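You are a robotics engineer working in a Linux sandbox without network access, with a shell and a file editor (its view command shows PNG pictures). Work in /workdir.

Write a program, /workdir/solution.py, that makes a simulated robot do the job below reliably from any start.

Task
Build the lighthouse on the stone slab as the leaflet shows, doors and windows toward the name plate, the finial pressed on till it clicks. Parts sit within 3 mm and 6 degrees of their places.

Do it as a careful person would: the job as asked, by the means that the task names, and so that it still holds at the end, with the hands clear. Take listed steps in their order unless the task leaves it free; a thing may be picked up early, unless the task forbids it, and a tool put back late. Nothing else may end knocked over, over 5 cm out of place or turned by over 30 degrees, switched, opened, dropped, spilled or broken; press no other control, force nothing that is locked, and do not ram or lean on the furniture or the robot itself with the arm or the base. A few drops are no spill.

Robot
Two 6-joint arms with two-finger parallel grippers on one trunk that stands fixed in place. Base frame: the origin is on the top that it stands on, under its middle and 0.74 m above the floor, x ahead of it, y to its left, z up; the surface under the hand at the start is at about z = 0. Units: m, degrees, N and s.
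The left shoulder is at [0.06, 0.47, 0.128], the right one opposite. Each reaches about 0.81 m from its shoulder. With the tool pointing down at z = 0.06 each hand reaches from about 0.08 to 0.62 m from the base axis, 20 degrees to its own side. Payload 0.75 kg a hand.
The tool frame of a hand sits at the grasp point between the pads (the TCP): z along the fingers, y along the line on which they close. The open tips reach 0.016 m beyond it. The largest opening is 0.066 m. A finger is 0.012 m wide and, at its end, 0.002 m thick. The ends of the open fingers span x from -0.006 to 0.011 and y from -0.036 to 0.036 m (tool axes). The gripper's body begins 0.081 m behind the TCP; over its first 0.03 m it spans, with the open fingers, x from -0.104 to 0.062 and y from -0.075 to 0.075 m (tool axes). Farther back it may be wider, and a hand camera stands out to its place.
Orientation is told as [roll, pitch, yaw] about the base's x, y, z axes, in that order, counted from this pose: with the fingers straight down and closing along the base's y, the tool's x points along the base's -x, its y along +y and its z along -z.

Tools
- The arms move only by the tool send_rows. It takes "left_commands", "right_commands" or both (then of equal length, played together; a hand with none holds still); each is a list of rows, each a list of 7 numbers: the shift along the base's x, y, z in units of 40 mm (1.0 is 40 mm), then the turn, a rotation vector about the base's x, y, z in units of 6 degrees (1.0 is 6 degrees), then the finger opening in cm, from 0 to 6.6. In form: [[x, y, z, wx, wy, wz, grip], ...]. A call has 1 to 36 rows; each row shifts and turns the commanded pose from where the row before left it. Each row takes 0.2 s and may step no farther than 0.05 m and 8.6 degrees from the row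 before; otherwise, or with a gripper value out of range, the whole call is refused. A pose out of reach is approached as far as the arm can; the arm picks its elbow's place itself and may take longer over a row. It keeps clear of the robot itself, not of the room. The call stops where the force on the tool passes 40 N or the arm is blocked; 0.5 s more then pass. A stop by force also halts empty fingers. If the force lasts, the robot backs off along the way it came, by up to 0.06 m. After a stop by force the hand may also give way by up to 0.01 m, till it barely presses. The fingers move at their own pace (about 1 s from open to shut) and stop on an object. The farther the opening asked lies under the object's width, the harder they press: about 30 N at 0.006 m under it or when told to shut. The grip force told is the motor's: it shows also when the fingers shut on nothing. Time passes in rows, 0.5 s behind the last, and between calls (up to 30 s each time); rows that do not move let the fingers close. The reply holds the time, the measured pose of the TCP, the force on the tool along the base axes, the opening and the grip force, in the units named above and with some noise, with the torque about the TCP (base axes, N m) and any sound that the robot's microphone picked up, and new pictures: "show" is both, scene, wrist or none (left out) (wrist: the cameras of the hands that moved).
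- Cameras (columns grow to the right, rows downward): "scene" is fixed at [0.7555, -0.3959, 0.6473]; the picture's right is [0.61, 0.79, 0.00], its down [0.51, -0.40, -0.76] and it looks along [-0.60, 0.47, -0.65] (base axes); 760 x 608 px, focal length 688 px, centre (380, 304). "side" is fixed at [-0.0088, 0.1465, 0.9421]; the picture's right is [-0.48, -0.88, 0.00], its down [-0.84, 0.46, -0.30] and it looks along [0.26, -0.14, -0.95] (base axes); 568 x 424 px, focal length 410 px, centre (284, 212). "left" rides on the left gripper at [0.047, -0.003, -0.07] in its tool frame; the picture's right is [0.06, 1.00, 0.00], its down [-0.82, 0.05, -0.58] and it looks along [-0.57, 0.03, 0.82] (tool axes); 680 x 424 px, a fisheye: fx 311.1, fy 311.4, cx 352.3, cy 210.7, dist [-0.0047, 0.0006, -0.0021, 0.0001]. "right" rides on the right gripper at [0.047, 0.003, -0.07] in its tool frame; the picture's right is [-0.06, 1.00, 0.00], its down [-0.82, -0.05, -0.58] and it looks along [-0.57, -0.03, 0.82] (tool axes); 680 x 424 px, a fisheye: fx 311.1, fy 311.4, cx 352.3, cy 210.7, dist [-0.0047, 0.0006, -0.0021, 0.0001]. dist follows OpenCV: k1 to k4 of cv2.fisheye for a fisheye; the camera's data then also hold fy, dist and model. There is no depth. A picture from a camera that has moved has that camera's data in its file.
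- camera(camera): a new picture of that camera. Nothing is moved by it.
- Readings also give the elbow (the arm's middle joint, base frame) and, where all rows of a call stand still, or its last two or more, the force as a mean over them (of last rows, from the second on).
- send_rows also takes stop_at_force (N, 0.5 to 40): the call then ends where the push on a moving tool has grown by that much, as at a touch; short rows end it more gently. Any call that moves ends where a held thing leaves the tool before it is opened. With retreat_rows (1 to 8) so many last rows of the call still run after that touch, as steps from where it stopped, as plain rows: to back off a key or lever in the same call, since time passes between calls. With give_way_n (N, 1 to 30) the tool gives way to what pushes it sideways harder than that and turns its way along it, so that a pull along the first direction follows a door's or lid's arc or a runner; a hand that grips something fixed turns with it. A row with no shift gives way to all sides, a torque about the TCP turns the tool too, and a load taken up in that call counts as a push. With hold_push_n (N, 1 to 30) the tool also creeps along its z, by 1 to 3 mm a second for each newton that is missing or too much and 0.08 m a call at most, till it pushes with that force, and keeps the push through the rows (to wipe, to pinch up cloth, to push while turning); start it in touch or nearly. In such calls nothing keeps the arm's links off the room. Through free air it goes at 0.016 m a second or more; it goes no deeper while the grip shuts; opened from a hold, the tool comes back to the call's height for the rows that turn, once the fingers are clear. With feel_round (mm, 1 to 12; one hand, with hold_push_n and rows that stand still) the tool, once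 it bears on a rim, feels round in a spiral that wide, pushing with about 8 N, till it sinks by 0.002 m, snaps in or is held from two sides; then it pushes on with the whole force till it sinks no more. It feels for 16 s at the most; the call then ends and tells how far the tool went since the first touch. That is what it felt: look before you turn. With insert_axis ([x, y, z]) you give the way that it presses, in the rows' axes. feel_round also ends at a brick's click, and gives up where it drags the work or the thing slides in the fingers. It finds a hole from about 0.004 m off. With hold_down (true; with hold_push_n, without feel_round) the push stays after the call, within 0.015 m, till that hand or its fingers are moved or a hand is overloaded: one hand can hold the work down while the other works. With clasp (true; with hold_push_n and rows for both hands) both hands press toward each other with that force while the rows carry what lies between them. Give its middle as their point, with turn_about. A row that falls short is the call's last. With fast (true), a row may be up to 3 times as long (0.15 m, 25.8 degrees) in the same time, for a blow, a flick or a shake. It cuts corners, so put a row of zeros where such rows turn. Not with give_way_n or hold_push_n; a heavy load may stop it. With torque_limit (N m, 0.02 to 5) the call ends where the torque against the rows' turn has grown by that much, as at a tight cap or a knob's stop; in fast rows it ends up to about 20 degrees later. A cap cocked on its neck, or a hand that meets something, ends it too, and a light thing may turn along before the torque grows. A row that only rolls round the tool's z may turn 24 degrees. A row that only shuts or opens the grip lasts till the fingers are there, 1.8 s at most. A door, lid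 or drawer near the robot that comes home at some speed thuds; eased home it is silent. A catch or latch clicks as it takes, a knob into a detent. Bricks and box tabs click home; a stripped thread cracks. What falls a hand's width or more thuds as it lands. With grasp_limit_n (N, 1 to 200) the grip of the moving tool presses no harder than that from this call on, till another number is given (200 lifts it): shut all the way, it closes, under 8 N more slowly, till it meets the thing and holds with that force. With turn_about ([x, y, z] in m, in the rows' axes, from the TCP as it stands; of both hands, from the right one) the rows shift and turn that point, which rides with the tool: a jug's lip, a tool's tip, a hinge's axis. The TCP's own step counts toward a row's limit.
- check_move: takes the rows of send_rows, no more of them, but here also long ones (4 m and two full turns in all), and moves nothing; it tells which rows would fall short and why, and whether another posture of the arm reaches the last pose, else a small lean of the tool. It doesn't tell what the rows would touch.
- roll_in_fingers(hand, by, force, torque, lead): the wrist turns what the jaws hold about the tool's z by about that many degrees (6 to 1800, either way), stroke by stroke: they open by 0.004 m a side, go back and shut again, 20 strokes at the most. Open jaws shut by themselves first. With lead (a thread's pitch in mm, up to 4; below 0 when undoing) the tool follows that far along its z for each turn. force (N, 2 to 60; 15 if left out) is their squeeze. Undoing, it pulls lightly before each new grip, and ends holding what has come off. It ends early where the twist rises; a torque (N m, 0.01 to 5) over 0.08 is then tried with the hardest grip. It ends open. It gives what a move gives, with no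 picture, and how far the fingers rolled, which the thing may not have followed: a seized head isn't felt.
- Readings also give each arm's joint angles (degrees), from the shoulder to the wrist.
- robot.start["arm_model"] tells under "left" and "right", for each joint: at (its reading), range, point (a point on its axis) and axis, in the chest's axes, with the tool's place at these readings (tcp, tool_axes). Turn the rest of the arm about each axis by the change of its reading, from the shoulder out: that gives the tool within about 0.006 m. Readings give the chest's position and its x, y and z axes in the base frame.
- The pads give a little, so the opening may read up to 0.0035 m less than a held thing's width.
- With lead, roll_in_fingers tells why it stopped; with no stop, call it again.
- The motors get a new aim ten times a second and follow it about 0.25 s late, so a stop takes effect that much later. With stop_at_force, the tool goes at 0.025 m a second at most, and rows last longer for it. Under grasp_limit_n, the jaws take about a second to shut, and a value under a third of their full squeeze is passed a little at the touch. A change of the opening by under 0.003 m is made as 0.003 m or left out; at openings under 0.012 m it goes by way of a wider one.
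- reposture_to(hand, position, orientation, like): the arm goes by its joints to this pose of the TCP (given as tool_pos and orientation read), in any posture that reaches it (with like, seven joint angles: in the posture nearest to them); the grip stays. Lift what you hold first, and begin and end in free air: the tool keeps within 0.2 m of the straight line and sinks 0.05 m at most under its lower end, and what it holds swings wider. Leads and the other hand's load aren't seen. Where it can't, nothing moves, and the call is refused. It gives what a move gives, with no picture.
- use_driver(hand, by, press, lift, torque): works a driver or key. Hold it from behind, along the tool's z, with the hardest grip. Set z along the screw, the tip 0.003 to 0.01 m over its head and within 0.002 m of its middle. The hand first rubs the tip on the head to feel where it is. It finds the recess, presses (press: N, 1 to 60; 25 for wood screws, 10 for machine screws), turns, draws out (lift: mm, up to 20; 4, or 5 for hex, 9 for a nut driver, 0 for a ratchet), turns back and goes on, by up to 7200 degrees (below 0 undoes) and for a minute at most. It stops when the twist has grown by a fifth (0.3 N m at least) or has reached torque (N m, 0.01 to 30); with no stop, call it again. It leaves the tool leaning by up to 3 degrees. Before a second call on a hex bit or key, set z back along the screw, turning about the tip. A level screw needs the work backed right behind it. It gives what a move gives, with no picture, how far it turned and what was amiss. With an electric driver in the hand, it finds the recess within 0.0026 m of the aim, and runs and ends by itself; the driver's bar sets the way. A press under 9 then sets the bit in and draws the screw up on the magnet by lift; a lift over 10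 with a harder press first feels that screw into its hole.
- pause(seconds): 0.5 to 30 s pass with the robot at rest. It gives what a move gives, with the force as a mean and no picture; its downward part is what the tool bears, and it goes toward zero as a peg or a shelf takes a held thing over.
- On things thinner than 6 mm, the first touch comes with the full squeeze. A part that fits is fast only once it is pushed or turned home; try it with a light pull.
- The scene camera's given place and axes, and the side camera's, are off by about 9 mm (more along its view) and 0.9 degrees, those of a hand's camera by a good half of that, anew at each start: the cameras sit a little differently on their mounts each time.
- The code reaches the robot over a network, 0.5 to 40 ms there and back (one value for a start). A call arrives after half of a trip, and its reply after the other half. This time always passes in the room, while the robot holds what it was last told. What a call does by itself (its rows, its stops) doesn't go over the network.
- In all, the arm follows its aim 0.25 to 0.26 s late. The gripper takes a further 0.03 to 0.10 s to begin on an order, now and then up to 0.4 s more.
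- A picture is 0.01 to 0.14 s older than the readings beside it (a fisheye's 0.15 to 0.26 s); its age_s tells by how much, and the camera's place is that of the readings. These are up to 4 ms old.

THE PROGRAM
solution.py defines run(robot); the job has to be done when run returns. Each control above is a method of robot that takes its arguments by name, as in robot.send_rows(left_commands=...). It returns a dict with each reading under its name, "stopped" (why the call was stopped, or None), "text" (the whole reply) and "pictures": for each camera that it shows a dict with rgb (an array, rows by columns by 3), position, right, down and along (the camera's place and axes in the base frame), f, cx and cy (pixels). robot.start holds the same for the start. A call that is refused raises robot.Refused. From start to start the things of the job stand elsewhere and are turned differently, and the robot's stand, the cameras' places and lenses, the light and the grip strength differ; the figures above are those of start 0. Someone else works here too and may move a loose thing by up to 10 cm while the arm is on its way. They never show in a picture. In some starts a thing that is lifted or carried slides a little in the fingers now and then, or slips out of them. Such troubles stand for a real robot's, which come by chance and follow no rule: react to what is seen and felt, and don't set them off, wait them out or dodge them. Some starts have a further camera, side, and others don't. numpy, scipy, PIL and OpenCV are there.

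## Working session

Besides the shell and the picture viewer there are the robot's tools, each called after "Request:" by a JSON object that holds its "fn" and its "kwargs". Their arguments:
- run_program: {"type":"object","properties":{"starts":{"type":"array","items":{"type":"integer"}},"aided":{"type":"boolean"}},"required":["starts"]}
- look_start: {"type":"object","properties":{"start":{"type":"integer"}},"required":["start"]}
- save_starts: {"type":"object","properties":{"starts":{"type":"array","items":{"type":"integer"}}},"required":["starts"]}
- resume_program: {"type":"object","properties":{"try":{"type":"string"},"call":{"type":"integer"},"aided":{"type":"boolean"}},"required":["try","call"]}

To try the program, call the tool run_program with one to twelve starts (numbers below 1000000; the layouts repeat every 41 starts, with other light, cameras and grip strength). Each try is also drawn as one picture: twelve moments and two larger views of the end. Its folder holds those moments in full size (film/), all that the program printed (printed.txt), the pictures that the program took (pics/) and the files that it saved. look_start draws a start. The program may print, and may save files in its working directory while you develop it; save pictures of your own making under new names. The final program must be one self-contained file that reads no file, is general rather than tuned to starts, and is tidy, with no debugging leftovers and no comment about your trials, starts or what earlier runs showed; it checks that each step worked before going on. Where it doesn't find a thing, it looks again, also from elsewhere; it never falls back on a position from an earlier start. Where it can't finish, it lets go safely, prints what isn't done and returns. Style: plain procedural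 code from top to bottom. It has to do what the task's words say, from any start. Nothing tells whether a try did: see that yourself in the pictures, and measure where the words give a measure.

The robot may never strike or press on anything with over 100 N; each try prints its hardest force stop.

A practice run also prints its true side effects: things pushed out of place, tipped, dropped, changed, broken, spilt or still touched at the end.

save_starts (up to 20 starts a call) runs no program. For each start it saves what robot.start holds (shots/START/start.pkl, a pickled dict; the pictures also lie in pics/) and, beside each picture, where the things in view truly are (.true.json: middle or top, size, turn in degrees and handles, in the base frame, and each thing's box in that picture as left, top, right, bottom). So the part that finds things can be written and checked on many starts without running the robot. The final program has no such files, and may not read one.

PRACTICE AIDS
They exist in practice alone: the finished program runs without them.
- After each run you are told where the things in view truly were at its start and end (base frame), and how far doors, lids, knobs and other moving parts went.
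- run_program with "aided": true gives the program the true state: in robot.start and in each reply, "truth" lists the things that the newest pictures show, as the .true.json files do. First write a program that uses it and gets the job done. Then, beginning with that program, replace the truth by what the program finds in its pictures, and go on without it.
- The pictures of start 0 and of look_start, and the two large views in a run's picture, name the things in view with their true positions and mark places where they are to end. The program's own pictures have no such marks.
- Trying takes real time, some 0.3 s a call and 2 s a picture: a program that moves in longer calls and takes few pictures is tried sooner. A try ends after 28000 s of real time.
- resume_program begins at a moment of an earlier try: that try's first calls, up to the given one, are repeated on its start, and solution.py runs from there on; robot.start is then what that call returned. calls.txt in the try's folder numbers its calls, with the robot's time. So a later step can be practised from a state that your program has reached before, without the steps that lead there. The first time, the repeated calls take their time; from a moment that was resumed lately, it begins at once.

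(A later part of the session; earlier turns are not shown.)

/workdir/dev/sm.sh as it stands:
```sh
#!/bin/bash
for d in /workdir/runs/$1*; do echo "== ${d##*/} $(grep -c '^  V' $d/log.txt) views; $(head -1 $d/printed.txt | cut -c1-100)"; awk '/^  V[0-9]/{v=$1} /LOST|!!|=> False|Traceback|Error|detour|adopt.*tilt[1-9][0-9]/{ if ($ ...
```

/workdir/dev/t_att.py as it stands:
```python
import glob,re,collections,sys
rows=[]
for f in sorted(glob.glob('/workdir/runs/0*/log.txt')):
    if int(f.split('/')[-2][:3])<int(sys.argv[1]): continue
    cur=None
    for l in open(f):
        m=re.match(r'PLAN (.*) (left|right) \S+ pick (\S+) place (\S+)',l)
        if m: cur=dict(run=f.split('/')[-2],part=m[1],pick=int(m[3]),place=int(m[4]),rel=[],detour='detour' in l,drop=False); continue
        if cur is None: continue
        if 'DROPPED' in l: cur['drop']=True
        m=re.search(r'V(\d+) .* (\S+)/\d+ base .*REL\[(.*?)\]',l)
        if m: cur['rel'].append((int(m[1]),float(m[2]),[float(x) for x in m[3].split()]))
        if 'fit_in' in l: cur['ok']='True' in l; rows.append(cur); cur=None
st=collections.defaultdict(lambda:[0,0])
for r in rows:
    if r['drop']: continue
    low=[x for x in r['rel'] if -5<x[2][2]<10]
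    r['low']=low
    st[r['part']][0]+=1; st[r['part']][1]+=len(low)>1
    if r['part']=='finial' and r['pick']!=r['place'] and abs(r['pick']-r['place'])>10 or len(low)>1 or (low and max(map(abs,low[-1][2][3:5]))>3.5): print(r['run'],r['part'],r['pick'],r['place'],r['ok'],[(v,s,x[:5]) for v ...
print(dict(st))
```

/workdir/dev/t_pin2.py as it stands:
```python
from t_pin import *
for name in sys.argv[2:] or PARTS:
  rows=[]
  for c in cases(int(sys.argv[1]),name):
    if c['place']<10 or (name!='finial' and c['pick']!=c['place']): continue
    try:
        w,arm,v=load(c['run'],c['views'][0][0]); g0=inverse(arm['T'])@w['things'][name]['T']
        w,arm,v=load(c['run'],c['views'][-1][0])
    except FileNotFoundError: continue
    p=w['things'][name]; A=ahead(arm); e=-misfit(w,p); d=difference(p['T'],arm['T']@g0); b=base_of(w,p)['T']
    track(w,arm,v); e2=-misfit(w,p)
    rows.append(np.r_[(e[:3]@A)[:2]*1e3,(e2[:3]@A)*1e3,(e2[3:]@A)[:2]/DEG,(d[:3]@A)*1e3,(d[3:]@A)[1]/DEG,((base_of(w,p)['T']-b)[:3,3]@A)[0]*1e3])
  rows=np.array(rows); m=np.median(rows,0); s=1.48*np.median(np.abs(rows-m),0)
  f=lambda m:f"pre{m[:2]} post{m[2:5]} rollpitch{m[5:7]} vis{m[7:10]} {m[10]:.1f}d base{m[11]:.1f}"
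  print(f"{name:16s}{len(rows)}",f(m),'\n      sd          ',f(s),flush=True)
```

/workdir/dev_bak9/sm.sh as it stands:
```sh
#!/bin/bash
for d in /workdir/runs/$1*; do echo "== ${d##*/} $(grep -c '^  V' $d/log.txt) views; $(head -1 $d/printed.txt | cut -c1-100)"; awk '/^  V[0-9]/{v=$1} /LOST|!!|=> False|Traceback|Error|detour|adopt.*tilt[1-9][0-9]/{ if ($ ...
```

Request:
{"fn": "run_program", "kwargs": {"starts": [13607,20003,20027,20020,20036,20038], "aided": true}}

```text
start 13607: the program ran to its end; ended at 963 s after 683 calls; force stops 0; side effects: none; picture: runs/038_start13607/film.png
truly, at the start (base frame, m): stone slab middle [0.321, 0.059, 0.023], turned -91.0 degrees; door drum middle [0.353, 0.346, 0.027], turned -82.0 degrees; wide red drum middle [0.263, 0.237, 0.027], turned -82.0 degrees; window drum middle [0.249, 0.331, 0.027], turned -82.0 degrees; narrow red drum middle [0.366, 0.252, 0.027], turned -82.0 degrees; black gallery middle [0.378, -0.101, 0.017], turned -86.0 degrees; yellow lamp middle [0.39, -0.163, 0.019], turned -86.0 degrees; clear lantern middle [0.389, -0.218, 0.023], turned -86.0 degrees; green dome middle [0.311, -0.103, 0.022], turned -86.0 degrees; white cottage middle [0.249, -0.118, 0.021], turned -86.0 degrees; red roof middle [0.256, -0.213, 0.021], turned -86.0 degrees; orange life ring middle [0.324, -0.223, 0.01], turned -86.0 degrees; brass finial middle [0.294, -0.149, 0.012], turned -66.0 degrees; lantern tray middle [0.32, -0.163, 0.008], turned -86.0 degrees; tower tray middle [0.31, 0.289, 0.008], turned -82.0 degrees; lighthouse leaflet middle [0.598, 0.017, 0.133], turned -90.0 degrees
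truly, at the end (base frame, m): stone slab middle [0.321, 0.059, 0.023], turned -91.0 degrees; door drum middle [0.33, 0.095, 0.046], turned -91.0 degrees; wide red drum middle [0.33, 0.096, 0.082], turned -83.0 degrees; window drum middle [0.329, 0.096, 0.118], turned -91.0 degrees; narrow red drum middle [0.329, 0.096, 0.154], turned -83.0 degrees; black gallery middle [0.329, 0.095, 0.18], turned -131.0 degrees; yellow lamp middle [0.329, 0.095, 0.195], turned -25.0 degrees; clear lantern middle [0.329, 0.095, 0.199], turned -101.0 degrees; green dome middle [0.329, 0.094, 0.227], turned -87.0 degrees; white cottage middle [0.341, 0.013, 0.04], turned -91.0 degrees; red roof middle [0.341, 0.012, 0.065], turned -91.0 degrees; orange life ring middle [0.283, 0.012, 0.029], turned -87.0 degrees; brass finial middle [0.329, 0.094, 0.247], turned -109.0 degrees; tower tray middle [0.31, 0.289, 0.008], turned -82.0 degrees; toy boat middle [0.25, 0.6, 0.018], turned -20.0 degrees; lantern tray middle [0.32, -0.163, 0.008], turned -86.0 degrees
The lighthouse is built and the finial has clicked.
pics 98 cpu 148 worst (2.2, 'roof') (0.0, 'window drum') tilt 0

start 20003: the program ran to its end; ended at 1004 s after 735 calls; force stops 0; side effects: none; picture: runs/038_start20003/film.png
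truly, at the start (base frame, m): stone slab middle [0.321, 0.059, 0.023], turned -91.0 degrees; door drum middle [0.353, 0.346, 0.027], turned -82.0 degrees; wide red drum middle [0.263, 0.237, 0.027], turned -82.0 degrees; window drum middle [0.249, 0.331, 0.027], turned -82.0 degrees; narrow red drum middle [0.366, 0.252, 0.027], turned -82.0 degrees; black gallery middle [0.378, -0.101, 0.017], turned -86.0 degrees; yellow lamp middle [0.39, -0.163, 0.019], turned -86.0 degrees; clear lantern middle [0.389, -0.218, 0.023], turned -86.0 degrees; green dome middle [0.311, -0.103, 0.022], turned -86.0 degrees; white cottage middle [0.249, -0.118, 0.021], turned -86.0 degrees; red roof middle [0.256, -0.213, 0.021], turned -86.0 degrees; orange life ring middle [0.324, -0.223, 0.01], turned -86.0 degrees; brass finial middle [0.294, -0.149, 0.012], turned -66.0 degrees; lantern tray middle [0.32, -0.163, 0.008], turned -86.0 degrees; tower tray middle [0.31, 0.289, 0.008], turned -82.0 degrees; lighthouse leaflet middle [0.598, 0.017, 0.133], turned -90.0 degrees
truly, at the end (base frame, m): stone slab middle [0.321, 0.059, 0.023], turned -91.0 degrees; door drum middle [0.33, 0.095, 0.046], turned -90.0 degrees; wide red drum middle [0.329, 0.096, 0.082], turned -84.0 degrees; window drum middle [0.329, 0.096, 0.118], turned -91.0 degrees; narrow red drum middle [0.329, 0.096, 0.154], turned -83.0 degrees; black gallery middle [0.33, 0.096, 0.18], turned -131.0 degrees; yellow lamp middle [0.329, 0.095, 0.195], turned -25.0 degrees; clear lantern middle [0.33, 0.095, 0.199], turned -115.0 degrees; green dome middle [0.329, 0.095, 0.227], turned -86.0 degrees; white cottage middle [0.341, 0.013, 0.04], turned -91.0 degrees; red roof middle [0.341, 0.012, 0.065],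 turned -91.0 degrees; orange life ring middle [0.283, 0.011, 0.029], turned -86.0 degrees; brass finial middle [0.329, 0.095, 0.247], turned -108.0 degrees; tower tray middle [0.31, 0.289, 0.008], turned -82.0 degrees; toy boat middle [0.25, 0.6, 0.018], turned -20.0 degrees; lantern tray middle [0.32, -0.163, 0.008], turned -86.0 degrees
The lighthouse is built and the finial has clicked.
pics 102 cpu 165 worst (2.2, 'roof') (1.0, 'door drum') tilt 0

start 20027: the program ran to its end; ended at 1138 s after 768 calls; force stops 0; side effects: none; picture: runs/038_start20027/film.png
truly, at the start (base frame, m): stone slab middle [0.344, 0.08, 0.023], turned -162.0 degrees; door drum middle [0.369, 0.354, 0.027], turned -93.0 degrees; wide red drum middle [0.26, 0.264, 0.027], turned -93.0 degrees; window drum middle [0.264, 0.359, 0.027], turned -93.0 degrees; narrow red drum middle [0.365, 0.259, 0.027], turned -93.0 degrees; black gallery middle [0.392, -0.112, 0.017], turned -90.0 degrees; yellow lamp middle [0.4, -0.175, 0.019], turned -90.0 degrees; clear lantern middle [0.395, -0.23, 0.023], turned -90.0 degrees; green dome middle [0.325, -0.11, 0.022], turned -90.0 degrees; white cottage middle [0.262, -0.12, 0.021], turned -90.0 degrees; red roof middle [0.262, -0.215, 0.021], turned -90.0 degrees; orange life ring middle [0.33, -0.23, 0.01], turned -90.0 degrees; brass finial middle [0.316, -0.051, 0.007], turned -82.0 degrees; lantern tray middle [0.33, -0.17, 0.008], turned -90.0 degrees; tower tray middle [0.317, 0.306, 0.008], turned -93.0 degrees; lighthouse leaflet middle [0.577, 0.029, 0.133], turned -90.0 degrees
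truly, at the end (base frame, m): stone slab middle [0.344, 0.08, 0.023], turned -162.0 degrees; door drum middle [0.382, 0.083, 0.046], turned -162.0 degrees; wide red drum middle [0.383, 0.083, 0.082], turned -95.0 degrees; window drum middle [0.382, 0.083, 0.118], turned -162.0 degrees; narrow red drum middle [0.382, 0.083, 0.154], turned -93.0 degrees; black gallery middle [0.382, 0.083, 0.18], turned 0.0 degrees; yellow lamp middle [0.381, 0.083, 0.195], turned 31.0 degrees; clear lantern middle [0.382, 0.083, 0.199], turned -120.0 degrees; green dome middle [0.382, 0.082, 0.227], turned -91.0 degrees; white cottage middle [0.308, 0.045, 0.04], turned -163.0 degrees; red roof middle [0.308, 0.045, 0.065], turned -163.0 degrees; orange life ring middle [0.287, 0.1, 0.029], turned -85.0 degrees; brass finial middle [0.382, 0.082, 0.247], turned -74.0 degrees; tower tray middle [0.317, 0.306, 0.008], turned -93.0 degrees; toy boat middle [0.25, 0.6, 0.018], turned -20.0 degrees; lantern tray middle [0.33, -0.17, 0.008], turned -90.0 degrees
The lighthouse is built and the finial has clicked.
pics 105 cpu 203 worst (1.9, 'finial') (1.0, 'roof') tilt 0

start 20020: the program ran to its end; ended at 1158 s after 820 calls; force stops 0; side effects: none; picture: runs/038_start20020/film.png
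truly, at the start (base frame, m): stone slab middle [0.446, -0.016, 0.023], turned 11.0 degrees; door drum middle [0.387, -0.282, 0.027], turned 87.0 degrees; wide red drum middle [0.497, -0.192, 0.027], turned 87.0 degrees; window drum middle [0.492, -0.287, 0.027], turned 87.0 degrees; narrow red drum middle [0.392, -0.187, 0.027], turned 87.0 degrees; black gallery middle [0.371, 0.15, 0.017], turned 94.0 degrees; yellow lamp middle [0.359, 0.212, 0.019], turned 94.0 degrees; clear lantern middle [0.36, 0.267, 0.023], turned 94.0 degrees; green dome middle [0.438, 0.152, 0.022], turned 94.0 degrees; white cottage middle [0.5, 0.167, 0.021], turned 94.0 degrees; red roof middle [0.494, 0.261, 0.021], turned 94.0 degrees; orange life ring middle [0.425, 0.272, 0.01], turned 94.0 degrees; brass finial middle [0.4, 0.211, 0.012], turned 14.0 degrees; lantern tray middle [0.429, 0.212, 0.008], turned 94.0 degrees; lighthouse leaflet middle [0.178, 0.021, 0.133], turned 91.0 degrees; tower tray middle [0.44, -0.234, 0.008], turned 87.0 degrees
truly, at the end (base frame, m): stone slab middle [0.446, -0.016, 0.023], turned 11.0 degrees; door drum middle [0.408, -0.015, 0.046], turned 12.0 degrees; wide red drum middle [0.408, -0.015, 0.082], turned 87.0 degrees; window drum middle [0.408, -0.014, 0.118], turned 12.0 degrees; narrow red drum middle [0.408, -0.014, 0.154], turned 115.0 degrees; black gallery middle [0.409, -0.014, 0.18], turned 154.0 degrees; yellow lamp middle [0.409, -0.014, 0.195], turned 20.0 degrees; clear lantern middle [0.408, -0.014, 0.199], turned 113.0 degrees; green dome middle [0.408, -0.013, 0.227], turned 113.0 degrees; white cottage middle [0.485, 0.014, 0.04], turned 11.0 degrees; red roof middle [0.486, 0.014, 0.065], turned 11.0 degrees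; orange life ring middle [0.499, -0.042, 0.029], turned 63.0 degrees; brass finial middle [0.408, -0.013, 0.247], turned 46.0 degrees; toy boat middle [0.5, -0.55, 0.018], turned 160.0 degrees; tower tray middle [0.44, -0.234, 0.008], turned 87.0 degrees; lantern tray middle [0.429, 0.212, 0.008], turned 94.0 degrees
The lighthouse is built and the finial has clicked.
pics 111 cpu 204 worst (2.3, 'dome') (1.0, 'window drum') tilt 0

start 20036: the program ran to its end; ended at 1029 s after 739 calls; force stops 0; side effects: none; picture: runs/038_start20036/film.png
truly, at the start (base frame, m): stone slab middle [0.293, 0.059, 0.023], turned 109.0 degrees; door drum middle [0.346, 0.369, 0.027], turned -88.0 degrees; wide red drum middle [0.244, 0.27, 0.027], turned -88.0 degrees; window drum middle [0.241, 0.365, 0.027], turned -88.0 degrees; narrow red drum middle [0.349, 0.274, 0.027], turned -88.0 degrees; black gallery middle [0.38, -0.129, 0.017], turned -93.0 degrees; yellow lamp middle [0.385, -0.192, 0.019], turned -93.0 degrees; clear lantern middle [0.377, -0.247, 0.023], turned -93.0 degrees; green dome middle [0.314, -0.123, 0.022], turned -93.0 degrees; white cottage middle [0.25, -0.13, 0.021], turned -93.0 degrees; red roof middle [0.245, -0.225, 0.021], turned -93.0 degrees; orange life ring middle [0.312, -0.243, 0.01], turned -93.0 degrees; brass finial middle [0.32, -0.184, 0.016], turned -93.0 degrees; lantern tray middle [0.315, -0.184, 0.008], turned -93.0 degrees; tower tray middle [0.298, 0.317, 0.008], turned -88.0 degrees; lighthouse leaflet middle [0.584, 0.073, 0.133], turned -94.0 degrees
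truly, at the end (base frame, m): stone slab middle [0.293, 0.059, 0.023], turned 109.0 degrees; door drum middle [0.298, 0.021, 0.046], turned 111.0 degrees; wide red drum middle [0.298, 0.021, 0.082], turned -88.0 degrees; window drum middle [0.298, 0.021, 0.118], turned 110.0 degrees; narrow red drum middle [0.298, 0.021, 0.154], turned -87.0 degrees; black gallery middle [0.298, 0.021, 0.18], turned -92.0 degrees; yellow lamp middle [0.298, 0.021, 0.195], turned -33.0 degrees; clear lantern middle [0.298, 0.02, 0.199], turned -92.0 degrees; green dome middle [0.298, 0.021, 0.227], turned -92.0 degrees; white cottage middle [0.258, 0.094, 0.04], turned 110.0 degrees; red roof middle [0.257, 0.093, 0.065], turned -70.0 degrees; orange life ring middle [0.312, 0.116, 0.029], turned -121.0 degrees; brass finial middle [0.298, 0.021, 0.247], turned -106.0 degrees; tower tray middle [0.298, 0.317, 0.008], turned -88.0 degrees; toy boat middle [0.25, 0.6, 0.018], turned -20.0 degrees; lantern tray middle [0.314, -0.185, 0.008], turned -93.0 degrees
The lighthouse is built and the finial has clicked.
pics 100 cpu 158 worst (1.7, 'roof') (2.0, 'door drum') tilt 0

start 20038: the program ran to its end; ended at 1001 s after 767 calls; force stops 0; side effects: none; picture: runs/038_start20038/film.png
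truly, at the start (base frame, m): stone slab middle [0.335, 0.07, 0.023], turned -89.0 degrees; door drum middle [0.38, 0.34, 0.027], turned -90.0 degrees; wide red drum middle [0.275, 0.245, 0.027], turned -90.0 degrees; window drum middle [0.275, 0.34, 0.027], turned -90.0 degrees; narrow red drum middle [0.38, 0.245, 0.027], turned -90.0 degrees; black gallery middle [0.392, -0.117, 0.017], turned -92.0 degrees; yellow lamp middle [0.398, -0.181, 0.019], turned -92.0 degrees; clear lantern middle [0.391, -0.235, 0.023], turned -92.0 degrees; green dome middle [0.325, -0.114, 0.022], turned -92.0 degrees; white cottage middle [0.262, -0.122, 0.021], turned -92.0 degrees; red roof middle [0.259, -0.217, 0.021], turned -92.0 degrees; orange life ring middle [0.326, -0.234, 0.01], turned -92.0 degrees; brass finial middle [0.329, -0.181, 0.012], turned -122.0 degrees; lantern tray middle [0.328, -0.174, 0.008], turned -92.0 degrees; tower tray middle [0.33, 0.29, 0.008], turned -90.0 degrees; lighthouse leaflet middle [0.604, 0.079, 0.133], turned -92.0 degrees
truly, at the end (base frame, m): stone slab middle [0.335, 0.07, 0.023], turned -89.0 degrees; door drum middle [0.343, 0.107, 0.046], turned -90.0 degrees; wide red drum middle [0.343, 0.108, 0.082], turned -90.0 degrees; window drum middle [0.343, 0.107, 0.118], turned -88.0 degrees; narrow red drum middle [0.342, 0.107, 0.154], turned -90.0 degrees; black gallery middle [0.342, 0.106, 0.18], turned -151.0 degrees; yellow lamp middle [0.342, 0.106, 0.195], turned 29.0 degrees; clear lantern middle [0.342, 0.106, 0.199], turned -121.0 degrees; green dome middle [0.342, 0.106, 0.227], turned -91.0 degrees; white cottage middle [0.358, 0.025, 0.04], turned -90.0 degrees; red roof middle [0.359, 0.025, 0.065], turned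 -90.0 degrees; orange life ring middle [0.3, 0.021, 0.029], turned -91.0 degrees; brass finial middle [0.342, 0.106, 0.247], turned -110.0 degrees; tower tray middle [0.33, 0.29, 0.008], turned -90.0 degrees; lantern tray middle [0.328, -0.174, 0.008], turned -92.0 degrees
The lighthouse is built and the finial has clicked.
pics 99 cpu 149 worst (1.5, 'roof') (1.0, 'window drum') tilt 0
```

```bash
cd /workdir && dev/sm.sh 038 150 10; python3 dev/t_att.py 38 | cut -c1-260; cd dev; export OMP_NUM_THREADS=1; python3 t_pin.py 38; python3 t_pin2.py 38 cottage roof; cat t_stack.py
```

```text
== 038_start13607 98 views; The lighthouse is built and the finial has clicked.
V2  adopt finial 0.00>0.50 [ 293.1 -151.6 12.3] up0.0 err[-0.9 -2.6 0.3] tilt88
V20  !! SLID life ring [ 0.5 -0.2 -3. -1.6 -2.5 -0. ]
== 038_start20003 102 views; The lighthouse is built and the finial has clicked.
V2  adopt finial 0.00>0.52 [ 293.6 -151.2 12.4] up0.0 err[-0.4 -2.2 0.4] tilt88
V12  !! c 87 ['stopped in row 1 (right hand): the held thing left the tool; the commanded pose is now the measured one']
V12  !! DROPPED roof 0.0395
V12  !! MOVED life ring [ 324. -223. 10.] [ 349. -183. 10.] tilt 0 since V 12
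== 038_start20020 111 views; The lighthouse is built and the finial has clicked.
V1  adopt finial 0.00>0.63 [398.6 211.9 12.5] up0.1 err[-1.4 0.9 0.5] tilt88
V9  !! SLID cottage [-0. -0.6 -2.8 -1.2 0. 0.1]
V16  !! SLID roof [-0.1 -1.5 -5.5 -3.7 -0.2 -0.4]
V20 PLAN life ring left 5.7 pick 30 place 30 w29 open39 to [322.4 40.4 0. ] detour up1.0>1.0
V36  !! MOVED window drum [ 492. -287. 27.] [ 452. -253. 27.] tilt 0 since V 36
V61  !! c 452 ['stopped in row 4 (right hand): the held thing left the tool; the commanded pose is now the measured one']
V61  !! DROPPED narrow red drum 0.0232
V61  !! c 453 ['stopped in row 1 (right hand): the held thing left the tool; the commanded pose is now the measured one']
V66  !! SLID narrow red drum [-0.4 -0.7 -5.1 -1.4 -0.3 0.2]
== 038_start20027 105 views; The lighthouse is built and the finial has clicked.
V0  adopt finial 0.00>0.41 [313. -48.2 7.2] up0.0 err[-3. 2.8 0.2] tilt88
V24  !! MOVED door drum [369. 354. 27.] [339. 360. 27.] tilt 0 since V 24
V25  close_on door drum => False 2.6s
V87 PLAN finial right 5.5 pick 25 place 25 w15 open25 to [ 339.7 -187.9 11.9] detour up0.0>0.0
== 038_start20036 100 views; The lighthouse is built and the finial has clicked.
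V17 PLAN life ring right 5.7 pick 30 place 30 w29 open39 to [ 241.6 -235. 5. ] detour up1.0>1.0
V21 LOST life ring'] 1.0s
V55  !! SLID narrow red drum [-0. 0.3 -7.6 0.6 0.3 -0. ]
== 038_start20038 99 views; The lighthouse is built and the finial has clicked.
V2  adopt finial 0.00>0.57 [ 326. -185.6 12.2] up0.0 err[-3. -4.6 0.2] tilt88
V10  !! MOVED roof [ 259. -217. 21.] [ 256. -117. 21.] tilt 0 since V 10
V11  close_on roof => False 1.5s
038_start13607 finial -35 51 True [(91, 0.44, [-0.2, -0.0, 0.6, 2.1, 0.2])]
038_start20003 finial -35 51 True [(92, 0.48, [-0.1, -0.6, 6.1, 0.2, 1.1]), (95, 0.48, [-0.3, -0.2, 0.6, 1.8, -0.1])]
038_start20020 finial -25 61 True [(104, 0.26, [-0.6, -1.0, 0.9, -1.9, 1.0])]
038_start20027 finial -35 54 True [(98, 0.46, [0.1, 0.7, 0.7, 2.9, 0.0])]
038_start20038 finial -30 56 True [(89, 0.39, [-0.1, -0.9, 5.2, 0.7, -0.2]), (92, 0.42, [0.0, 0.2, 0.8, 1.2, -1.3])]
{'cottage': [6, 0], 'roof': [6, 0], 'life ring': [6, 0], 'door drum': [6, 0], 'wide red drum': [6, 0], 'window drum': [6, 0], 'narrow red drum': [6, 0], 'gallery': [6, 0], 'lamp': [6, 0], 'lantern': [6, 0], 'dome': [6, 0], 'finial': [6, 2]}
038_start13607 r -35 51 V91 z0.6 pre[-0.8  0.4] post[-0.   0.2] pitch-2.0 true0 vis0.4,0.6d dome-0.7
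038_start20003 r -35 51 V92 z6.1 pre[-1.4  0.4] post[-0.5  0.1] pitch-0.2 true1 vis1.0,-0.1d dome-0.6 | V95 z0.6 pre[-0.7  0.6] post[-0.2  0.3] pitch-1.8 true1 vis1.2,-0.1d dome-0.8
038_start20020 l -25 61 V104 z0.9 pre[ 1.3 -0.3] post[ 1.  -0.4] pitch-2.1 true1 vis0.0,-0.2d dome-0.3
038_start20027 r -35 54 V98 z0.6 pre[0.2 0.2] post[ 0.7 -0.1] pitch-2.9 true1 vis1.0,-1.1d dome-0.4
038_start20036 r 30 30 V93 z0.6 pre[0.3 0.1] post[-0.2  0.1] pitch0.4 true1 vis0.5,0.6d dome-0.2
038_start20038 r -30 56 V89 z5.2 pre[-0.4 -0.5] post[-0.7 -0.6] pitch-0.6 true1 vis-0.7,-1.1d dome0.5 | V92 z0.8 pre[-0.   0.3] post[0.1 0.1] pitch-1.8 true0 vis-0.9,-0.9d dome0.1
cottage         6 pre[ 0.2 -0.1] post[0.5 0.1 0.4] rollpitch[-0.  -0.1] vis[ 0.1 -0.   0.1] -0.2d base-0.3 
      sd           pre[0.1 0.2] post[0.7 0.2 0.2] rollpitch[0.2 0.1] vis[0.6 0.  0.2] 0.3d base0.2
roof            5 pre[ 0.4 -0. ] post[ 0.3 -0.1  0.5] rollpitch[-0.1 -0. ] vis[0.7 0.1 0.3] -1.0d base0.3 
      sd           pre[0.1 0.6] post[0.3 0.3 0.5] rollpitch[0.1 0.6] vis[0.4 0.1 0.5] 0.5d base0.6
from viz import *
import os,re
def offs(run,i):
    w=pickle.load(open(f'/workdir/runs/{run}/w{i:03d}.pkl','rb'))[0]; th=w['things']
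    ax=apply(th['slab']['T'],np.array([*ROUND_PAD,24])*MM)
    return [(th[n]['T'][:2,3]-ax[:2])*1e3 for n in ('door drum','narrow red drum','dome')]
for run in sorted(os.listdir('/workdir/runs')):
    if any(run.startswith(a) for a in sys.argv[1:]):
        f=sorted(glob.glob(f'/workdir/runs/{run}/w*.pkl'))
        L=open(f'/workdir/runs/{run}/log.txt').read()
        if not f or '      p ' not in L: continue
        pre=L[:L.index('      p ')]; i=int(re.findall(r'  V(\d+) ',pre)[-1])
        P=[l for l in L.split('\n') if l.startswith('      p ')]
        rv=np.array(re.findall(r'\[([^]]*)\]',P[8])[1].split(),float); tilt=np.arccos(rot(rv*DEG)[2,2])/DEG
        snap=L[L.rindex('snap'):].split('\n')[1] if 'snap' in L else ''
        print(run,'presses',L.count('  press_home'),'tilt',round(tilt),'before',*offs(run,i),'after',*offs(run,len(f)-1),'F',re.findall(r'\[([^]]*)\]',snap)[-1:])
```

```bash
cd /workdir/dev; export OMP_NUM_THREADS=1; python3 t_stack.py 035 037 038; ls ../runs/038_start20020 | grep -v "^[vw][0-9]"; cat ../runs/038_start20020/printed.txt | cut -c1-300
```

```text
035_start11205 presses 2 tilt 35 before [0.4 0.9] [0.8 1.9] [-0.3  1.3] after [0.2 1. ] [0.7 1.6] [0.3 2. ] F ['-2.7 -3.2 14.6']
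035_start11619 presses 2 tilt 0 before [ 0.7 -0.8] [ 0.7 -0.9] [-0.3 -0.8] after [ 0.5 -0.5] [ 0.5 -0.9] [-0.5 -1.9] F ['-1.2  1.7 16.2']
035_start13027 presses 1 tilt 15 before [1.1 0.4] [ 0.8 -0.1] [-0.2 -1.2] after [0.7 0.7] [ 0.2 -0. ] [-0.6 -1.3] F ['-4.4  6.5 22.9']
035_start13110 presses 1 tilt 10 before [0.8 0.1] [1.  0.1] [ 0.9 -0.1] after [ 0.6 -0.5] [ 0.9 -0.1] [ 0.8 -0.5] F ['-0.6  0.4 16.6']
035_start13234 presses 1 tilt 14 before [ 0.3 -1.2] [ 0.5 -1.2] [ 0.5 -0.7] after [0.6 0.2] [0.9 0.7] [0.7 1. ] F ['-2.9  2.7 14.4']
035_start13317 presses 1 tilt 10 before [-0.4 -1.1] [ 0.7 -1.2] [-0.2 -1.3] after [-0.1 -0.7] [ 0.9 -0.3] [-0.2 -0.3] F ['-2.7  4.8 15.2']
037_start10418 presses 1 tilt 20 before [0.4 0.3] [0.5 0.2] [-0.2  0.5] after [0.3 0.5] [0.4 0.5] [-1.1  0.5] F [' 1.9 -2.2 18.9']
037_start10708 presses 1 tilt 15 before [ 0.4 -0.4] [ 0.7 -0.5] [ 0.5 -0.3] after [0.3 0. ] [ 0.5 -0.2] [0.7 0.3] F [' 1.7 -1.6 18.8']
037_start11909 presses 1 tilt 20 before [ 0.4 -0.6] [ 0.5 -0.1] [ 0.5 -1.1] after [-0.  -0.1] [0.1 0.4] [-0.  -1.1] F [' 2.5 -3.3 24.2']
037_start13524 presses 1 tilt 15 before [-0.1 -0.3] [ 0.7 -0.9] [ 1.  -0.5] after [-0.2  0. ] [ 0.6 -0.1] [0.7 0.1] F ['-2.6  5.2 19. ']
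037_start13938 presses 1 tilt 9 before [ 0.2 -0.4] [0.4 0.6] [-0.  -0.6] after [ 0.  -0.4] [0.3 0.7] [-0.3 -0.7] F ['-2.7  4.6 16.8']
038_start13607 presses 1 tilt 10 before [0.4 0.3] [-0.3  0.4] [ 0.  -0.2] after [0.1 0.1] [-0.6  0.6] [-0.4 -0.3] F ['-4.   5.9 19.2']
038_start20003 presses 1 tilt 9 before [0.1 0.2] [-0.6  0.7] [ 0.  -0.2] after [-0.1  0.1] [-0.5  0.8] [-0.2 -0.4] F ['-2.8  4.4 16. ']
038_start20020 presses 1 tilt 35 before [0.3 1.1] [0.8 2. ] [-0.1  2.3] after [0.4 0.9] [0.9 1.5] [0.  2.2] F ['-1.4 -1.5 16.7']
038_start20027 presses 1 tilt 20 before [ 1.9 -1.4] [ 1.3 -1.8] [ 1.2 -1.7] after [ 1.1 -0.9] [ 0.8 -0.8] [ 0.8 -1.2] F ['-2.   3.9 18.6']
038_start20036 presses 1 tilt 19 before [ 0.5 -1.4] [ 1.  -0.8] [ 0.7 -0.7] after [ 0.2 -1. ] [ 0.9 -0.5] [ 0.7 -0.6] F [' 2.2 -3.  20.8']
038_start20038 presses 1 tilt 10 before [0.6 0.2] [0.  0.2] [-0.3 -0.6] after [ 0.1 -0.1] [-0.5  0.1] [-0.9 -0.7] F ['-1.1  0.7 17.5']
calls.txt
film
film.png
log.txt
pics
printed.txt
solution.py
The lighthouse is built and the finial has clicked.
pics 111 cpu 204 worst (2.3, 'dome') (1.0, 'window drum') tilt 0
```

Request:
{"fn": "run_program", "kwargs": {"starts": [20090,20091,20092,20093,20095,20096,20098,20099], "aided": true}}

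```text
start 20090: the program ran to its end; ended at 1210 s after 871 calls; force stops 0; side effects: none; picture: runs/039_start20090/film.png
truly, at the start (base frame, m): stone slab middle [0.347, 0.07, 0.023], turned -82.0 degrees; door drum middle [0.351, 0.348, 0.027], turned -88.0 degrees; wide red drum middle [0.249, 0.25, 0.027], turned -88.0 degrees; window drum middle [0.246, 0.344, 0.027], turned -88.0 degrees; narrow red drum middle [0.354, 0.253, 0.027], turned -88.0 degrees; black gallery middle [0.38, -0.119, 0.017], turned -86.0 degrees; yellow lamp middle [0.338, -0.202, 0.019], turned 28.0 degrees; clear lantern middle [0.39, -0.236, 0.023], turned -86.0 degrees; green dome middle [0.313, -0.121, 0.022], turned -86.0 degrees; white cottage middle [0.251, -0.135, 0.021], turned -86.0 degrees; red roof middle [0.257, -0.23, 0.021], turned -86.0 degrees; orange life ring middle [0.326, -0.24, 0.01], turned -86.0 degrees; brass finial middle [0.32, -0.052, 0.007], turned -103.0 degrees; lantern tray middle [0.322, -0.181, 0.008], turned -86.0 degrees; tower tray middle [0.303, 0.296, 0.008], turned -88.0 degrees; lighthouse leaflet middle [0.607, 0.051, 0.133], turned -79.0 degrees
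truly, at the end (base frame, m): stone slab middle [0.347, 0.069, 0.023], turned -82.0 degrees; door drum middle [0.35, 0.107, 0.046], turned -80.0 degrees; wide red drum middle [0.35, 0.107, 0.082], turned -89.0 degrees; window drum middle [0.35, 0.107, 0.118], turned -82.0 degrees; narrow red drum middle [0.35, 0.106, 0.154], turned -89.0 degrees; black gallery middle [0.35, 0.106, 0.18], turned -146.0 degrees; yellow lamp middle [0.35, 0.106, 0.195], turned 102.0 degrees; clear lantern middle [0.35, 0.106, 0.199], turned -84.0 degrees; green dome middle [0.35, 0.106, 0.227], turned -91.0 degrees; white cottage middle [0.375, 0.028, 0.04], turned -81.0 degrees; red roof middle [0.375, 0.027, 0.065], turned -81.0 degrees; orange life ring middle [0.318, 0.016, 0.029], turned -135.0 degrees; brass finial middle [0.35, 0.106, 0.247], turned -126.0 degrees; tower tray middle [0.303, 0.296, 0.008], turned -88.0 degrees; toy boat middle [0.25, 0.6, 0.018], turned -20.0 degrees; lantern tray middle [0.322, -0.181, 0.008], turned -86.0 degrees
The lighthouse is built and the finial has clicked.
pics 114 cpu 209 worst (1.0, 'narrow red drum') (2.0, 'door drum') tilt 0

start 20091: the program ran to its end; ended at 1066 s after 719 calls; force stops 0; side effects: none; picture: runs/039_start20091/film.png
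truly, at the start (base frame, m): stone slab middle [0.313, 0.057, 0.023], turned -83.0 degrees; door drum middle [0.372, 0.335, 0.027], turned -88.0 degrees; wide red drum middle [0.27, 0.237, 0.027], turned -88.0 degrees; window drum middle [0.267, 0.332, 0.027], turned -88.0 degrees; narrow red drum middle [0.375, 0.24, 0.027], turned -88.0 degrees; black gallery middle [0.38, -0.124, 0.017], turned -93.0 degrees; yellow lamp middle [0.385, -0.187, 0.019], turned -93.0 degrees; clear lantern middle [0.377, -0.242, 0.023], turned -93.0 degrees; green dome middle [0.313, -0.118, 0.022], turned -93.0 degrees; white cottage middle [0.25, -0.125, 0.021], turned -93.0 degrees; red roof middle [0.245, -0.219, 0.021], turned -93.0 degrees; orange life ring middle [0.312, -0.238, 0.01], turned -93.0 degrees; brass finial middle [0.32, -0.178, 0.016], turned -93.0 degrees; lantern tray middle [0.315, -0.178, 0.008], turned -93.0 degrees; tower tray middle [0.323, 0.284, 0.008], turned -88.0 degrees; lighthouse leaflet middle [0.588, 0.121, 0.133], turned -81.0 degrees
truly, at the end (base frame, m): stone slab middle [0.313, 0.057, 0.023], turned -83.0 degrees; door drum middle [0.317, 0.094, 0.046], turned -84.0 degrees; wide red drum middle [0.318, 0.094, 0.082], turned -89.0 degrees; window drum middle [0.318, 0.094, 0.118], turned -83.0 degrees; narrow red drum middle [0.317, 0.094, 0.154], turned -89.0 degrees; black gallery middle [0.317, 0.094, 0.18], turned -139.0 degrees; yellow lamp middle [0.317, 0.094, 0.195], turned 12.0 degrees; clear lantern middle [0.317, 0.093, 0.199], turned -108.0 degrees; green dome middle [0.317, 0.093, 0.227], turned -93.0 degrees; white cottage middle [0.34, 0.015, 0.04], turned -83.0 degrees; red roof middle [0.34, 0.015, 0.065], turned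 -83.0 degrees; orange life ring middle [0.283, 0.006, 0.029], turned -93.0 degrees; brass finial middle [0.317, 0.093, 0.247], turned -136.0 degrees; tower tray middle [0.323, 0.284, 0.008], turned -88.0 degrees; toy boat middle [0.25, 0.6, 0.018], turned -20.0 degrees; lantern tray middle [0.315, -0.178, 0.008], turned -93.0 degrees
The lighthouse is built and the finial has clicked.
pics 104 cpu 194 worst (1.9, 'window drum') (1.0, 'door drum') tilt 0

start 20092: the program ran to its end; ended at 975 s after 687 calls; force stops 0; side effects: none; picture: runs/039_start20092/film.png
truly, at the start (base frame, m): stone slab middle [0.34, 0.055, 0.023], turned -78.0 degrees; door drum middle [0.376, 0.354, 0.027], turned -96.0 degrees; wide red drum middle [0.262, 0.271, 0.027], turned -96.0 degrees; window drum middle [0.272, 0.365, 0.027], turned -96.0 degrees; narrow red drum middle [0.367, 0.26, 0.027], turned -96.0 degrees; black gallery middle [0.392, -0.112, 0.017], turned -90.0 degrees; yellow lamp middle [0.4, -0.175, 0.019], turned -90.0 degrees; clear lantern middle [0.395, -0.23, 0.023], turned -90.0 degrees; green dome middle [0.325, -0.11, 0.022], turned -90.0 degrees; white cottage middle [0.262, -0.12, 0.021], turned -90.0 degrees; red roof middle [0.262, -0.215, 0.021], turned -90.0 degrees; orange life ring middle [0.33, -0.23, 0.01], turned -90.0 degrees; brass finial middle [0.367, -0.187, 0.012], turned 166.0 degrees; lantern tray middle [0.33, -0.17, 0.008], turned -90.0 degrees; tower tray middle [0.322, 0.31, 0.008], turned -96.0 degrees; lighthouse leaflet middle [0.595, 0.094, 0.133], turned -98.0 degrees
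truly, at the end (base frame, m): stone slab middle [0.34, 0.055, 0.023], turned -78.0 degrees; door drum middle [0.341, 0.092, 0.046], turned -80.0 degrees; wide red drum middle [0.341, 0.092, 0.082], turned -96.0 degrees; window drum middle [0.342, 0.092, 0.118], turned -77.0 degrees; narrow red drum middle [0.342, 0.092, 0.154], turned -97.0 degrees; black gallery middle [0.342, 0.092, 0.18], turned -122.0 degrees; yellow lamp middle [0.342, 0.092, 0.195], turned -15.0 degrees; clear lantern middle [0.342, 0.092, 0.199], turned -120.0 degrees; green dome middle [0.341, 0.092, 0.227], turned -91.0 degrees; white cottage middle [0.371, 0.015, 0.04], turned -78.0 degrees; red roof middle [0.37, 0.014, 0.065], turned -78.0 degrees; orange life ring middle [0.314, 0.0, 0.029], turned -90.0 degrees; brass finial middle [0.341, 0.092, 0.247], turned -168.0 degrees; tower tray middle [0.321, 0.31, 0.008], turned -96.0 degrees; toy boat middle [0.25, 0.6, 0.018], turned -20.0 degrees; lantern tray middle [0.33, -0.17, 0.008], turned -90.0 degrees
The lighthouse is built and the finial has clicked.
pics 96 cpu 160 worst (2.2, 'window drum') (2.0, 'door drum') tilt 0

start 20093: the program ran to its end; ended at 987 s after 670 calls; force stops 0; side effects: none; picture: runs/039_start20093/film.png
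truly, at the start (base frame, m): stone slab middle [0.287, 0.062, 0.023], turned 142.0 degrees; door drum middle [0.312, 0.358, 0.027], turned -86.0 degrees; wide red drum middle [0.214, 0.256, 0.027], turned -86.0 degrees; window drum middle [0.208, 0.351, 0.027], turned -86.0 degrees; narrow red drum middle [0.319, 0.264, 0.027], turned -86.0 degrees; black gallery middle [0.341, -0.118, 0.017], turned -92.0 degrees; yellow lamp middle [0.346, -0.182, 0.019], turned -92.0 degrees; clear lantern middle [0.339, -0.237, 0.023], turned -92.0 degrees; green dome middle [0.274, -0.114, 0.022], turned -92.0 degrees; white cottage middle [0.211, -0.121, 0.021], turned -92.0 degrees; red roof middle [0.207, -0.216, 0.021], turned -92.0 degrees; orange life ring middle [0.274, -0.234, 0.01], turned -92.0 degrees; brass finial middle [0.282, -0.174, 0.016], turned -92.0 degrees; tower tray middle [0.266, 0.305, 0.008], turned -86.0 degrees; lantern tray middle [0.277, -0.174, 0.008], turned -92.0 degrees; lighthouse leaflet middle [0.533, 0.003, 0.133], turned -91.0 degrees
truly, at the end (base frame, m): stone slab middle [0.287, 0.062, 0.023], turned 142.0 degrees; door drum middle [0.311, 0.033, 0.046], turned 143.0 degrees; wide red drum middle [0.312, 0.033, 0.082], turned -86.0 degrees; window drum middle [0.312, 0.034, 0.118], turned 143.0 degrees; narrow red drum middle [0.312, 0.033, 0.154], turned -87.0 degrees; black gallery middle [0.311, 0.033, 0.18], turned -121.0 degrees; yellow lamp middle [0.312, 0.033, 0.195], turned -32.0 degrees; clear lantern middle [0.311, 0.033, 0.199], turned -92.0 degrees; green dome middle [0.311, 0.032, 0.227], turned -93.0 degrees; white cottage middle [0.239, 0.072, 0.04], turned 143.0 degrees; red roof middle [0.239, 0.072, 0.065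], turned -37.0 degrees; orange life ring middle [0.271, 0.12, 0.029], turned -33.0 degrees; brass finial middle [0.311, 0.032, 0.247], turned -121.0 degrees; tower tray middle [0.266, 0.305, 0.008], turned -86.0 degrees; toy boat middle [0.2, 0.6, 0.018], turned -20.0 degrees; lantern tray middle [0.277, -0.174, 0.008], turned -92.0 degrees
The lighthouse is built and the finial has clicked.
pics 95 cpu 164 worst (1.3, 'roof') (1.0, 'window drum') tilt 0

start 20095: the program ran to its end; ended at 1037 s after 770 calls; force stops 0; side effects: none; picture: runs/039_start20095/film.png
truly, at the start (base frame, m): stone slab middle [0.289, 0.059, 0.023], turned 176.0 degrees; door drum middle [0.357, 0.341, 0.027], turned -97.0 degrees; wide red drum middle [0.241, 0.26, 0.027], turned -97.0 degrees; window drum middle [0.253, 0.354, 0.027], turned -97.0 degrees; narrow red drum middle [0.345, 0.247, 0.027], turned -97.0 degrees; black gallery middle [0.381, -0.126, 0.017], turned -88.0 degrees; yellow lamp middle [0.391, -0.189, 0.019], turned -88.0 degrees; clear lantern middle [0.388, -0.244, 0.023], turned -88.0 degrees; green dome middle [0.314, -0.126, 0.022], turned -88.0 degrees; white cottage middle [0.251, -0.138, 0.021], turned -88.0 degrees; red roof middle [0.254, -0.233, 0.021], turned -88.0 degrees; orange life ring middle [0.323, -0.246, 0.01], turned -88.0 degrees; brass finial middle [0.326, -0.186, 0.016], turned -88.0 degrees; lantern tray middle [0.321, -0.186, 0.008], turned -88.0 degrees; tower tray middle [0.301, 0.297, 0.008], turned -97.0 degrees; lighthouse leaflet middle [0.593, 0.074, 0.133], turned -88.0 degrees
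truly, at the end (base frame, m): stone slab middle [0.289, 0.059, 0.023], turned 176.0 degrees; door drum middle [0.325, 0.049, 0.046], turned 176.0 degrees; wide red drum middle [0.325, 0.049, 0.082], turned -97.0 degrees; window drum middle [0.325, 0.048, 0.118], turned 175.0 degrees; narrow red drum middle [0.325, 0.048, 0.154], turned -96.0 degrees; black gallery middle [0.325, 0.048, 0.18], turned -133.0 degrees; yellow lamp middle [0.325, 0.048, 0.195], turned -12.0 degrees; clear lantern middle [0.325, 0.047, 0.199], turned -103.0 degrees; green dome middle [0.325, 0.047, 0.227], turned -132.0 degrees; white cottage middle [0.242, 0.04, 0.04], turned 175.0 degrees; red roof middle [0.242, 0.04, 0.065], turned -5.0 degrees; orange life ring middle [0.243, 0.098, 0.029], turned -87.0 degrees; brass finial middle [0.325, 0.047, 0.247], turned -90.0 degrees; tower tray middle [0.301, 0.297, 0.008], turned -97.0 degrees; lantern tray middle [0.321, -0.186, 0.008], turned -88.0 degrees
The lighthouse is built and the finial has clicked.
pics 102 cpu 171 worst (1.6, 'dome') (1.0, 'window drum') tilt 0

start 20096: the program ran to its end; ended at 957 s after 662 calls; force stops 0; side effects: none; picture: runs/039_start20096/film.png
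truly, at the start (base frame, m): stone slab middle [0.305, 0.064, 0.023], turned -69.0 degrees; door drum middle [0.362, 0.361, 0.027], turned -95.0 degrees; wide red drum middle [0.249, 0.275, 0.027], turned -95.0 degrees; window drum middle [0.257, 0.37, 0.027], turned -95.0 degrees; narrow red drum middle [0.354, 0.266, 0.027], turned -95.0 degrees; black gallery middle [0.394, -0.11, 0.017], turned -92.0 degrees; yellow lamp middle [0.4, -0.173, 0.019], turned -92.0 degrees; clear lantern middle [0.393, -0.228, 0.023], turned -92.0 degrees; green dome middle [0.327, -0.106, 0.022], turned -92.0 degrees; white cottage middle [0.263, -0.114, 0.021], turned -92.0 degrees; red roof middle [0.26, -0.209, 0.021], turned -92.0 degrees; orange life ring middle [0.328, -0.226, 0.01], turned -92.0 degrees; brass finial middle [0.321, -0.172, 0.012], turned -65.0 degrees; lantern tray middle [0.33, -0.166, 0.008], turned -92.0 degrees; tower tray middle [0.308, 0.315, 0.008], turned -95.0 degrees; lighthouse leaflet middle [0.573, 0.072, 0.133], turned -87.0 degrees
truly, at the end (base frame, m): stone slab middle [0.305, 0.064, 0.023], turned -69.0 degrees; door drum middle [0.299, 0.101, 0.046], turned -70.0 degrees; wide red drum middle [0.299, 0.102, 0.082], turned -97.0 degrees; window drum middle [0.299, 0.102, 0.118], turned -68.0 degrees; narrow red drum middle [0.299, 0.102, 0.154], turned -96.0 degrees; black gallery middle [0.299, 0.102, 0.18], turned -170.0 degrees; yellow lamp middle [0.298, 0.102, 0.195], turned 12.0 degrees; clear lantern middle [0.298, 0.102, 0.199], turned -115.0 degrees; green dome middle [0.298, 0.101, 0.227], turned -92.0 degrees; white cottage middle [0.342, 0.03, 0.04], turned -68.0 degrees; red roof middle [0.342, 0.03, 0.065], turned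 -68.0 degrees; orange life ring middle [0.288, 0.006, 0.029], turned -77.0 degrees; brass finial middle [0.298, 0.101, 0.247], turned -110.0 degrees; tower tray middle [0.308, 0.315, 0.008], turned -95.0 degrees; toy boat middle [0.25, 0.6, 0.018], turned -20.0 degrees; lantern tray middle [0.33, -0.166, 0.008], turned -92.0 degrees
The lighthouse is built and the finial has clicked.
pics 95 cpu 166 worst (1.4, 'lantern') (1.0, 'window drum') tilt 0

start 20098: the program ran to its end; ended at 995 s after 665 calls; force stops 0; side effects: none; picture: runs/039_start20098/film.png
truly, at the start (base frame, m): stone slab middle [0.284, 0.052, 0.023], turned -173.0 degrees; door drum middle [0.351, 0.374, 0.027], turned -85.0 degrees; wide red drum middle [0.255, 0.27, 0.027], turned -85.0 degrees; window drum middle [0.247, 0.365, 0.027], turned -85.0 degrees; narrow red drum middle [0.36, 0.279, 0.027], turned -85.0 degrees; black gallery middle [0.392, -0.112, 0.017], turned -90.0 degrees; yellow lamp middle [0.4, -0.175, 0.019], turned -90.0 degrees; clear lantern middle [0.395, -0.23, 0.023], turned -90.0 degrees; green dome middle [0.325, -0.11, 0.022], turned -90.0 degrees; white cottage middle [0.262, -0.12, 0.021], turned -90.0 degrees; red roof middle [0.262, -0.215, 0.021], turned -90.0 degrees; orange life ring middle [0.33, -0.23, 0.01], turned -90.0 degrees; brass finial middle [0.36, -0.164, 0.012], turned 87.0 degrees; lantern tray middle [0.33, -0.17, 0.008], turned -90.0 degrees; tower tray middle [0.306, 0.32, 0.008], turned -85.0 degrees; lighthouse leaflet middle [0.579, -0.002, 0.133], turned -84.0 degrees
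truly, at the end (base frame, m): stone slab middle [0.284, 0.052, 0.023], turned -173.0 degrees; door drum middle [0.322, 0.049, 0.046], turned -175.0 degrees; wide red drum middle [0.322, 0.049, 0.082], turned -86.0 degrees; window drum middle [0.322, 0.049, 0.118], turned -171.0 degrees; narrow red drum middle [0.322, 0.049, 0.154], turned -86.0 degrees; black gallery middle [0.321, 0.049, 0.18], turned -134.0 degrees; yellow lamp middle [0.321, 0.049, 0.195], turned -15.0 degrees; clear lantern middle [0.321, 0.049, 0.199], turned -105.0 degrees; green dome middle [0.321, 0.049, 0.227], turned -119.0 degrees; white cottage middle [0.242, 0.025, 0.04], turned -173.0 degrees; red roof middle [0.241, 0.024, 0.065], turned -174.0 degrees; orange life ring middle [0.233, 0.083, 0.029], turned -75.0 degrees; brass finial middle [0.321, 0.049, 0.247], turned -117.0 degrees; tower tray middle [0.306, 0.32, 0.008], turned -85.0 degrees; toy boat middle [0.25, 0.6, 0.018], turned -20.0 degrees; lantern tray middle [0.33, -0.17, 0.008], turned -90.0 degrees
The lighthouse is built and the finial has clicked.
pics 95 cpu 208 worst (1.5, 'life ring') (2.0, 'window drum') tilt 0

start 20099: the program ran to its end; ended at 1040 s after 711 calls; force stops 0; side effects: none; picture: runs/039_start20099/film.png
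truly, at the start (base frame, m): stone slab middle [0.227, 0.063, 0.023], turned 46.0 degrees; door drum middle [0.311, 0.345, 0.027], turned -88.0 degrees; wide red drum middle [0.209, 0.247, 0.027], turned -88.0 degrees; window drum middle [0.206, 0.342, 0.027], turned -88.0 degrees; narrow red drum middle [0.314, 0.251, 0.027], turned -88.0 degrees; black gallery middle [0.33, -0.114, 0.017], turned -86.0 degrees; yellow lamp middle [0.342, -0.176, 0.019], turned -86.0 degrees; clear lantern middle [0.341, -0.231, 0.023], turned -86.0 degrees; green dome middle [0.263, -0.117, 0.022], turned -86.0 degrees; white cottage middle [0.2, -0.131, 0.021], turned -86.0 degrees; red roof middle [0.207, -0.226, 0.021], turned -86.0 degrees; orange life ring middle [0.276, -0.236, 0.01], turned -86.0 degrees; brass finial middle [0.277, -0.176, 0.016], turned -86.0 degrees; lighthouse leaflet middle [0.552, 0.047, 0.133], turned -88.0 degrees; lantern tray middle [0.272, -0.176, 0.008], turned -86.0 degrees; tower tray middle [0.263, 0.294, 0.008], turned -88.0 degrees
truly, at the end (base frame, m): stone slab middle [0.227, 0.063, 0.023], turned 46.0 degrees; door drum middle [0.196, 0.043, 0.046], turned 47.0 degrees; wide red drum middle [0.196, 0.042, 0.082], turned -89.0 degrees; window drum middle [0.196, 0.042, 0.118], turned 44.0 degrees; narrow red drum middle [0.196, 0.042, 0.154], turned -85.0 degrees; black gallery middle [0.196, 0.043, 0.18], turned -86.0 degrees; yellow lamp middle [0.196, 0.043, 0.195], turned -10.0 degrees; clear lantern middle [0.196, 0.043, 0.199], turned -86.0 degrees; green dome middle [0.196, 0.044, 0.227], turned -86.0 degrees; white cottage middle [0.244, 0.111, 0.04], turned 46.0 degrees; red roof middle [0.244, 0.11, 0.065], turned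 -134.0 degrees; orange life ring middle [0.286, 0.073, 0.029], turned -65.0 degrees; brass finial middle [0.196, 0.044, 0.247], turned -84.0 degrees; tower tray middle [0.263, 0.294, 0.008], turned -88.0 degrees; toy boat middle [0.2, 0.6, 0.018], turned -20.0 degrees; lantern tray middle [0.272, -0.176, 0.008], turned -86.0 degrees
The lighthouse is built and the finial has clicked.
pics 97 cpu 169 worst (2.2, 'dome') (2.0, 'window drum') tilt 0
```

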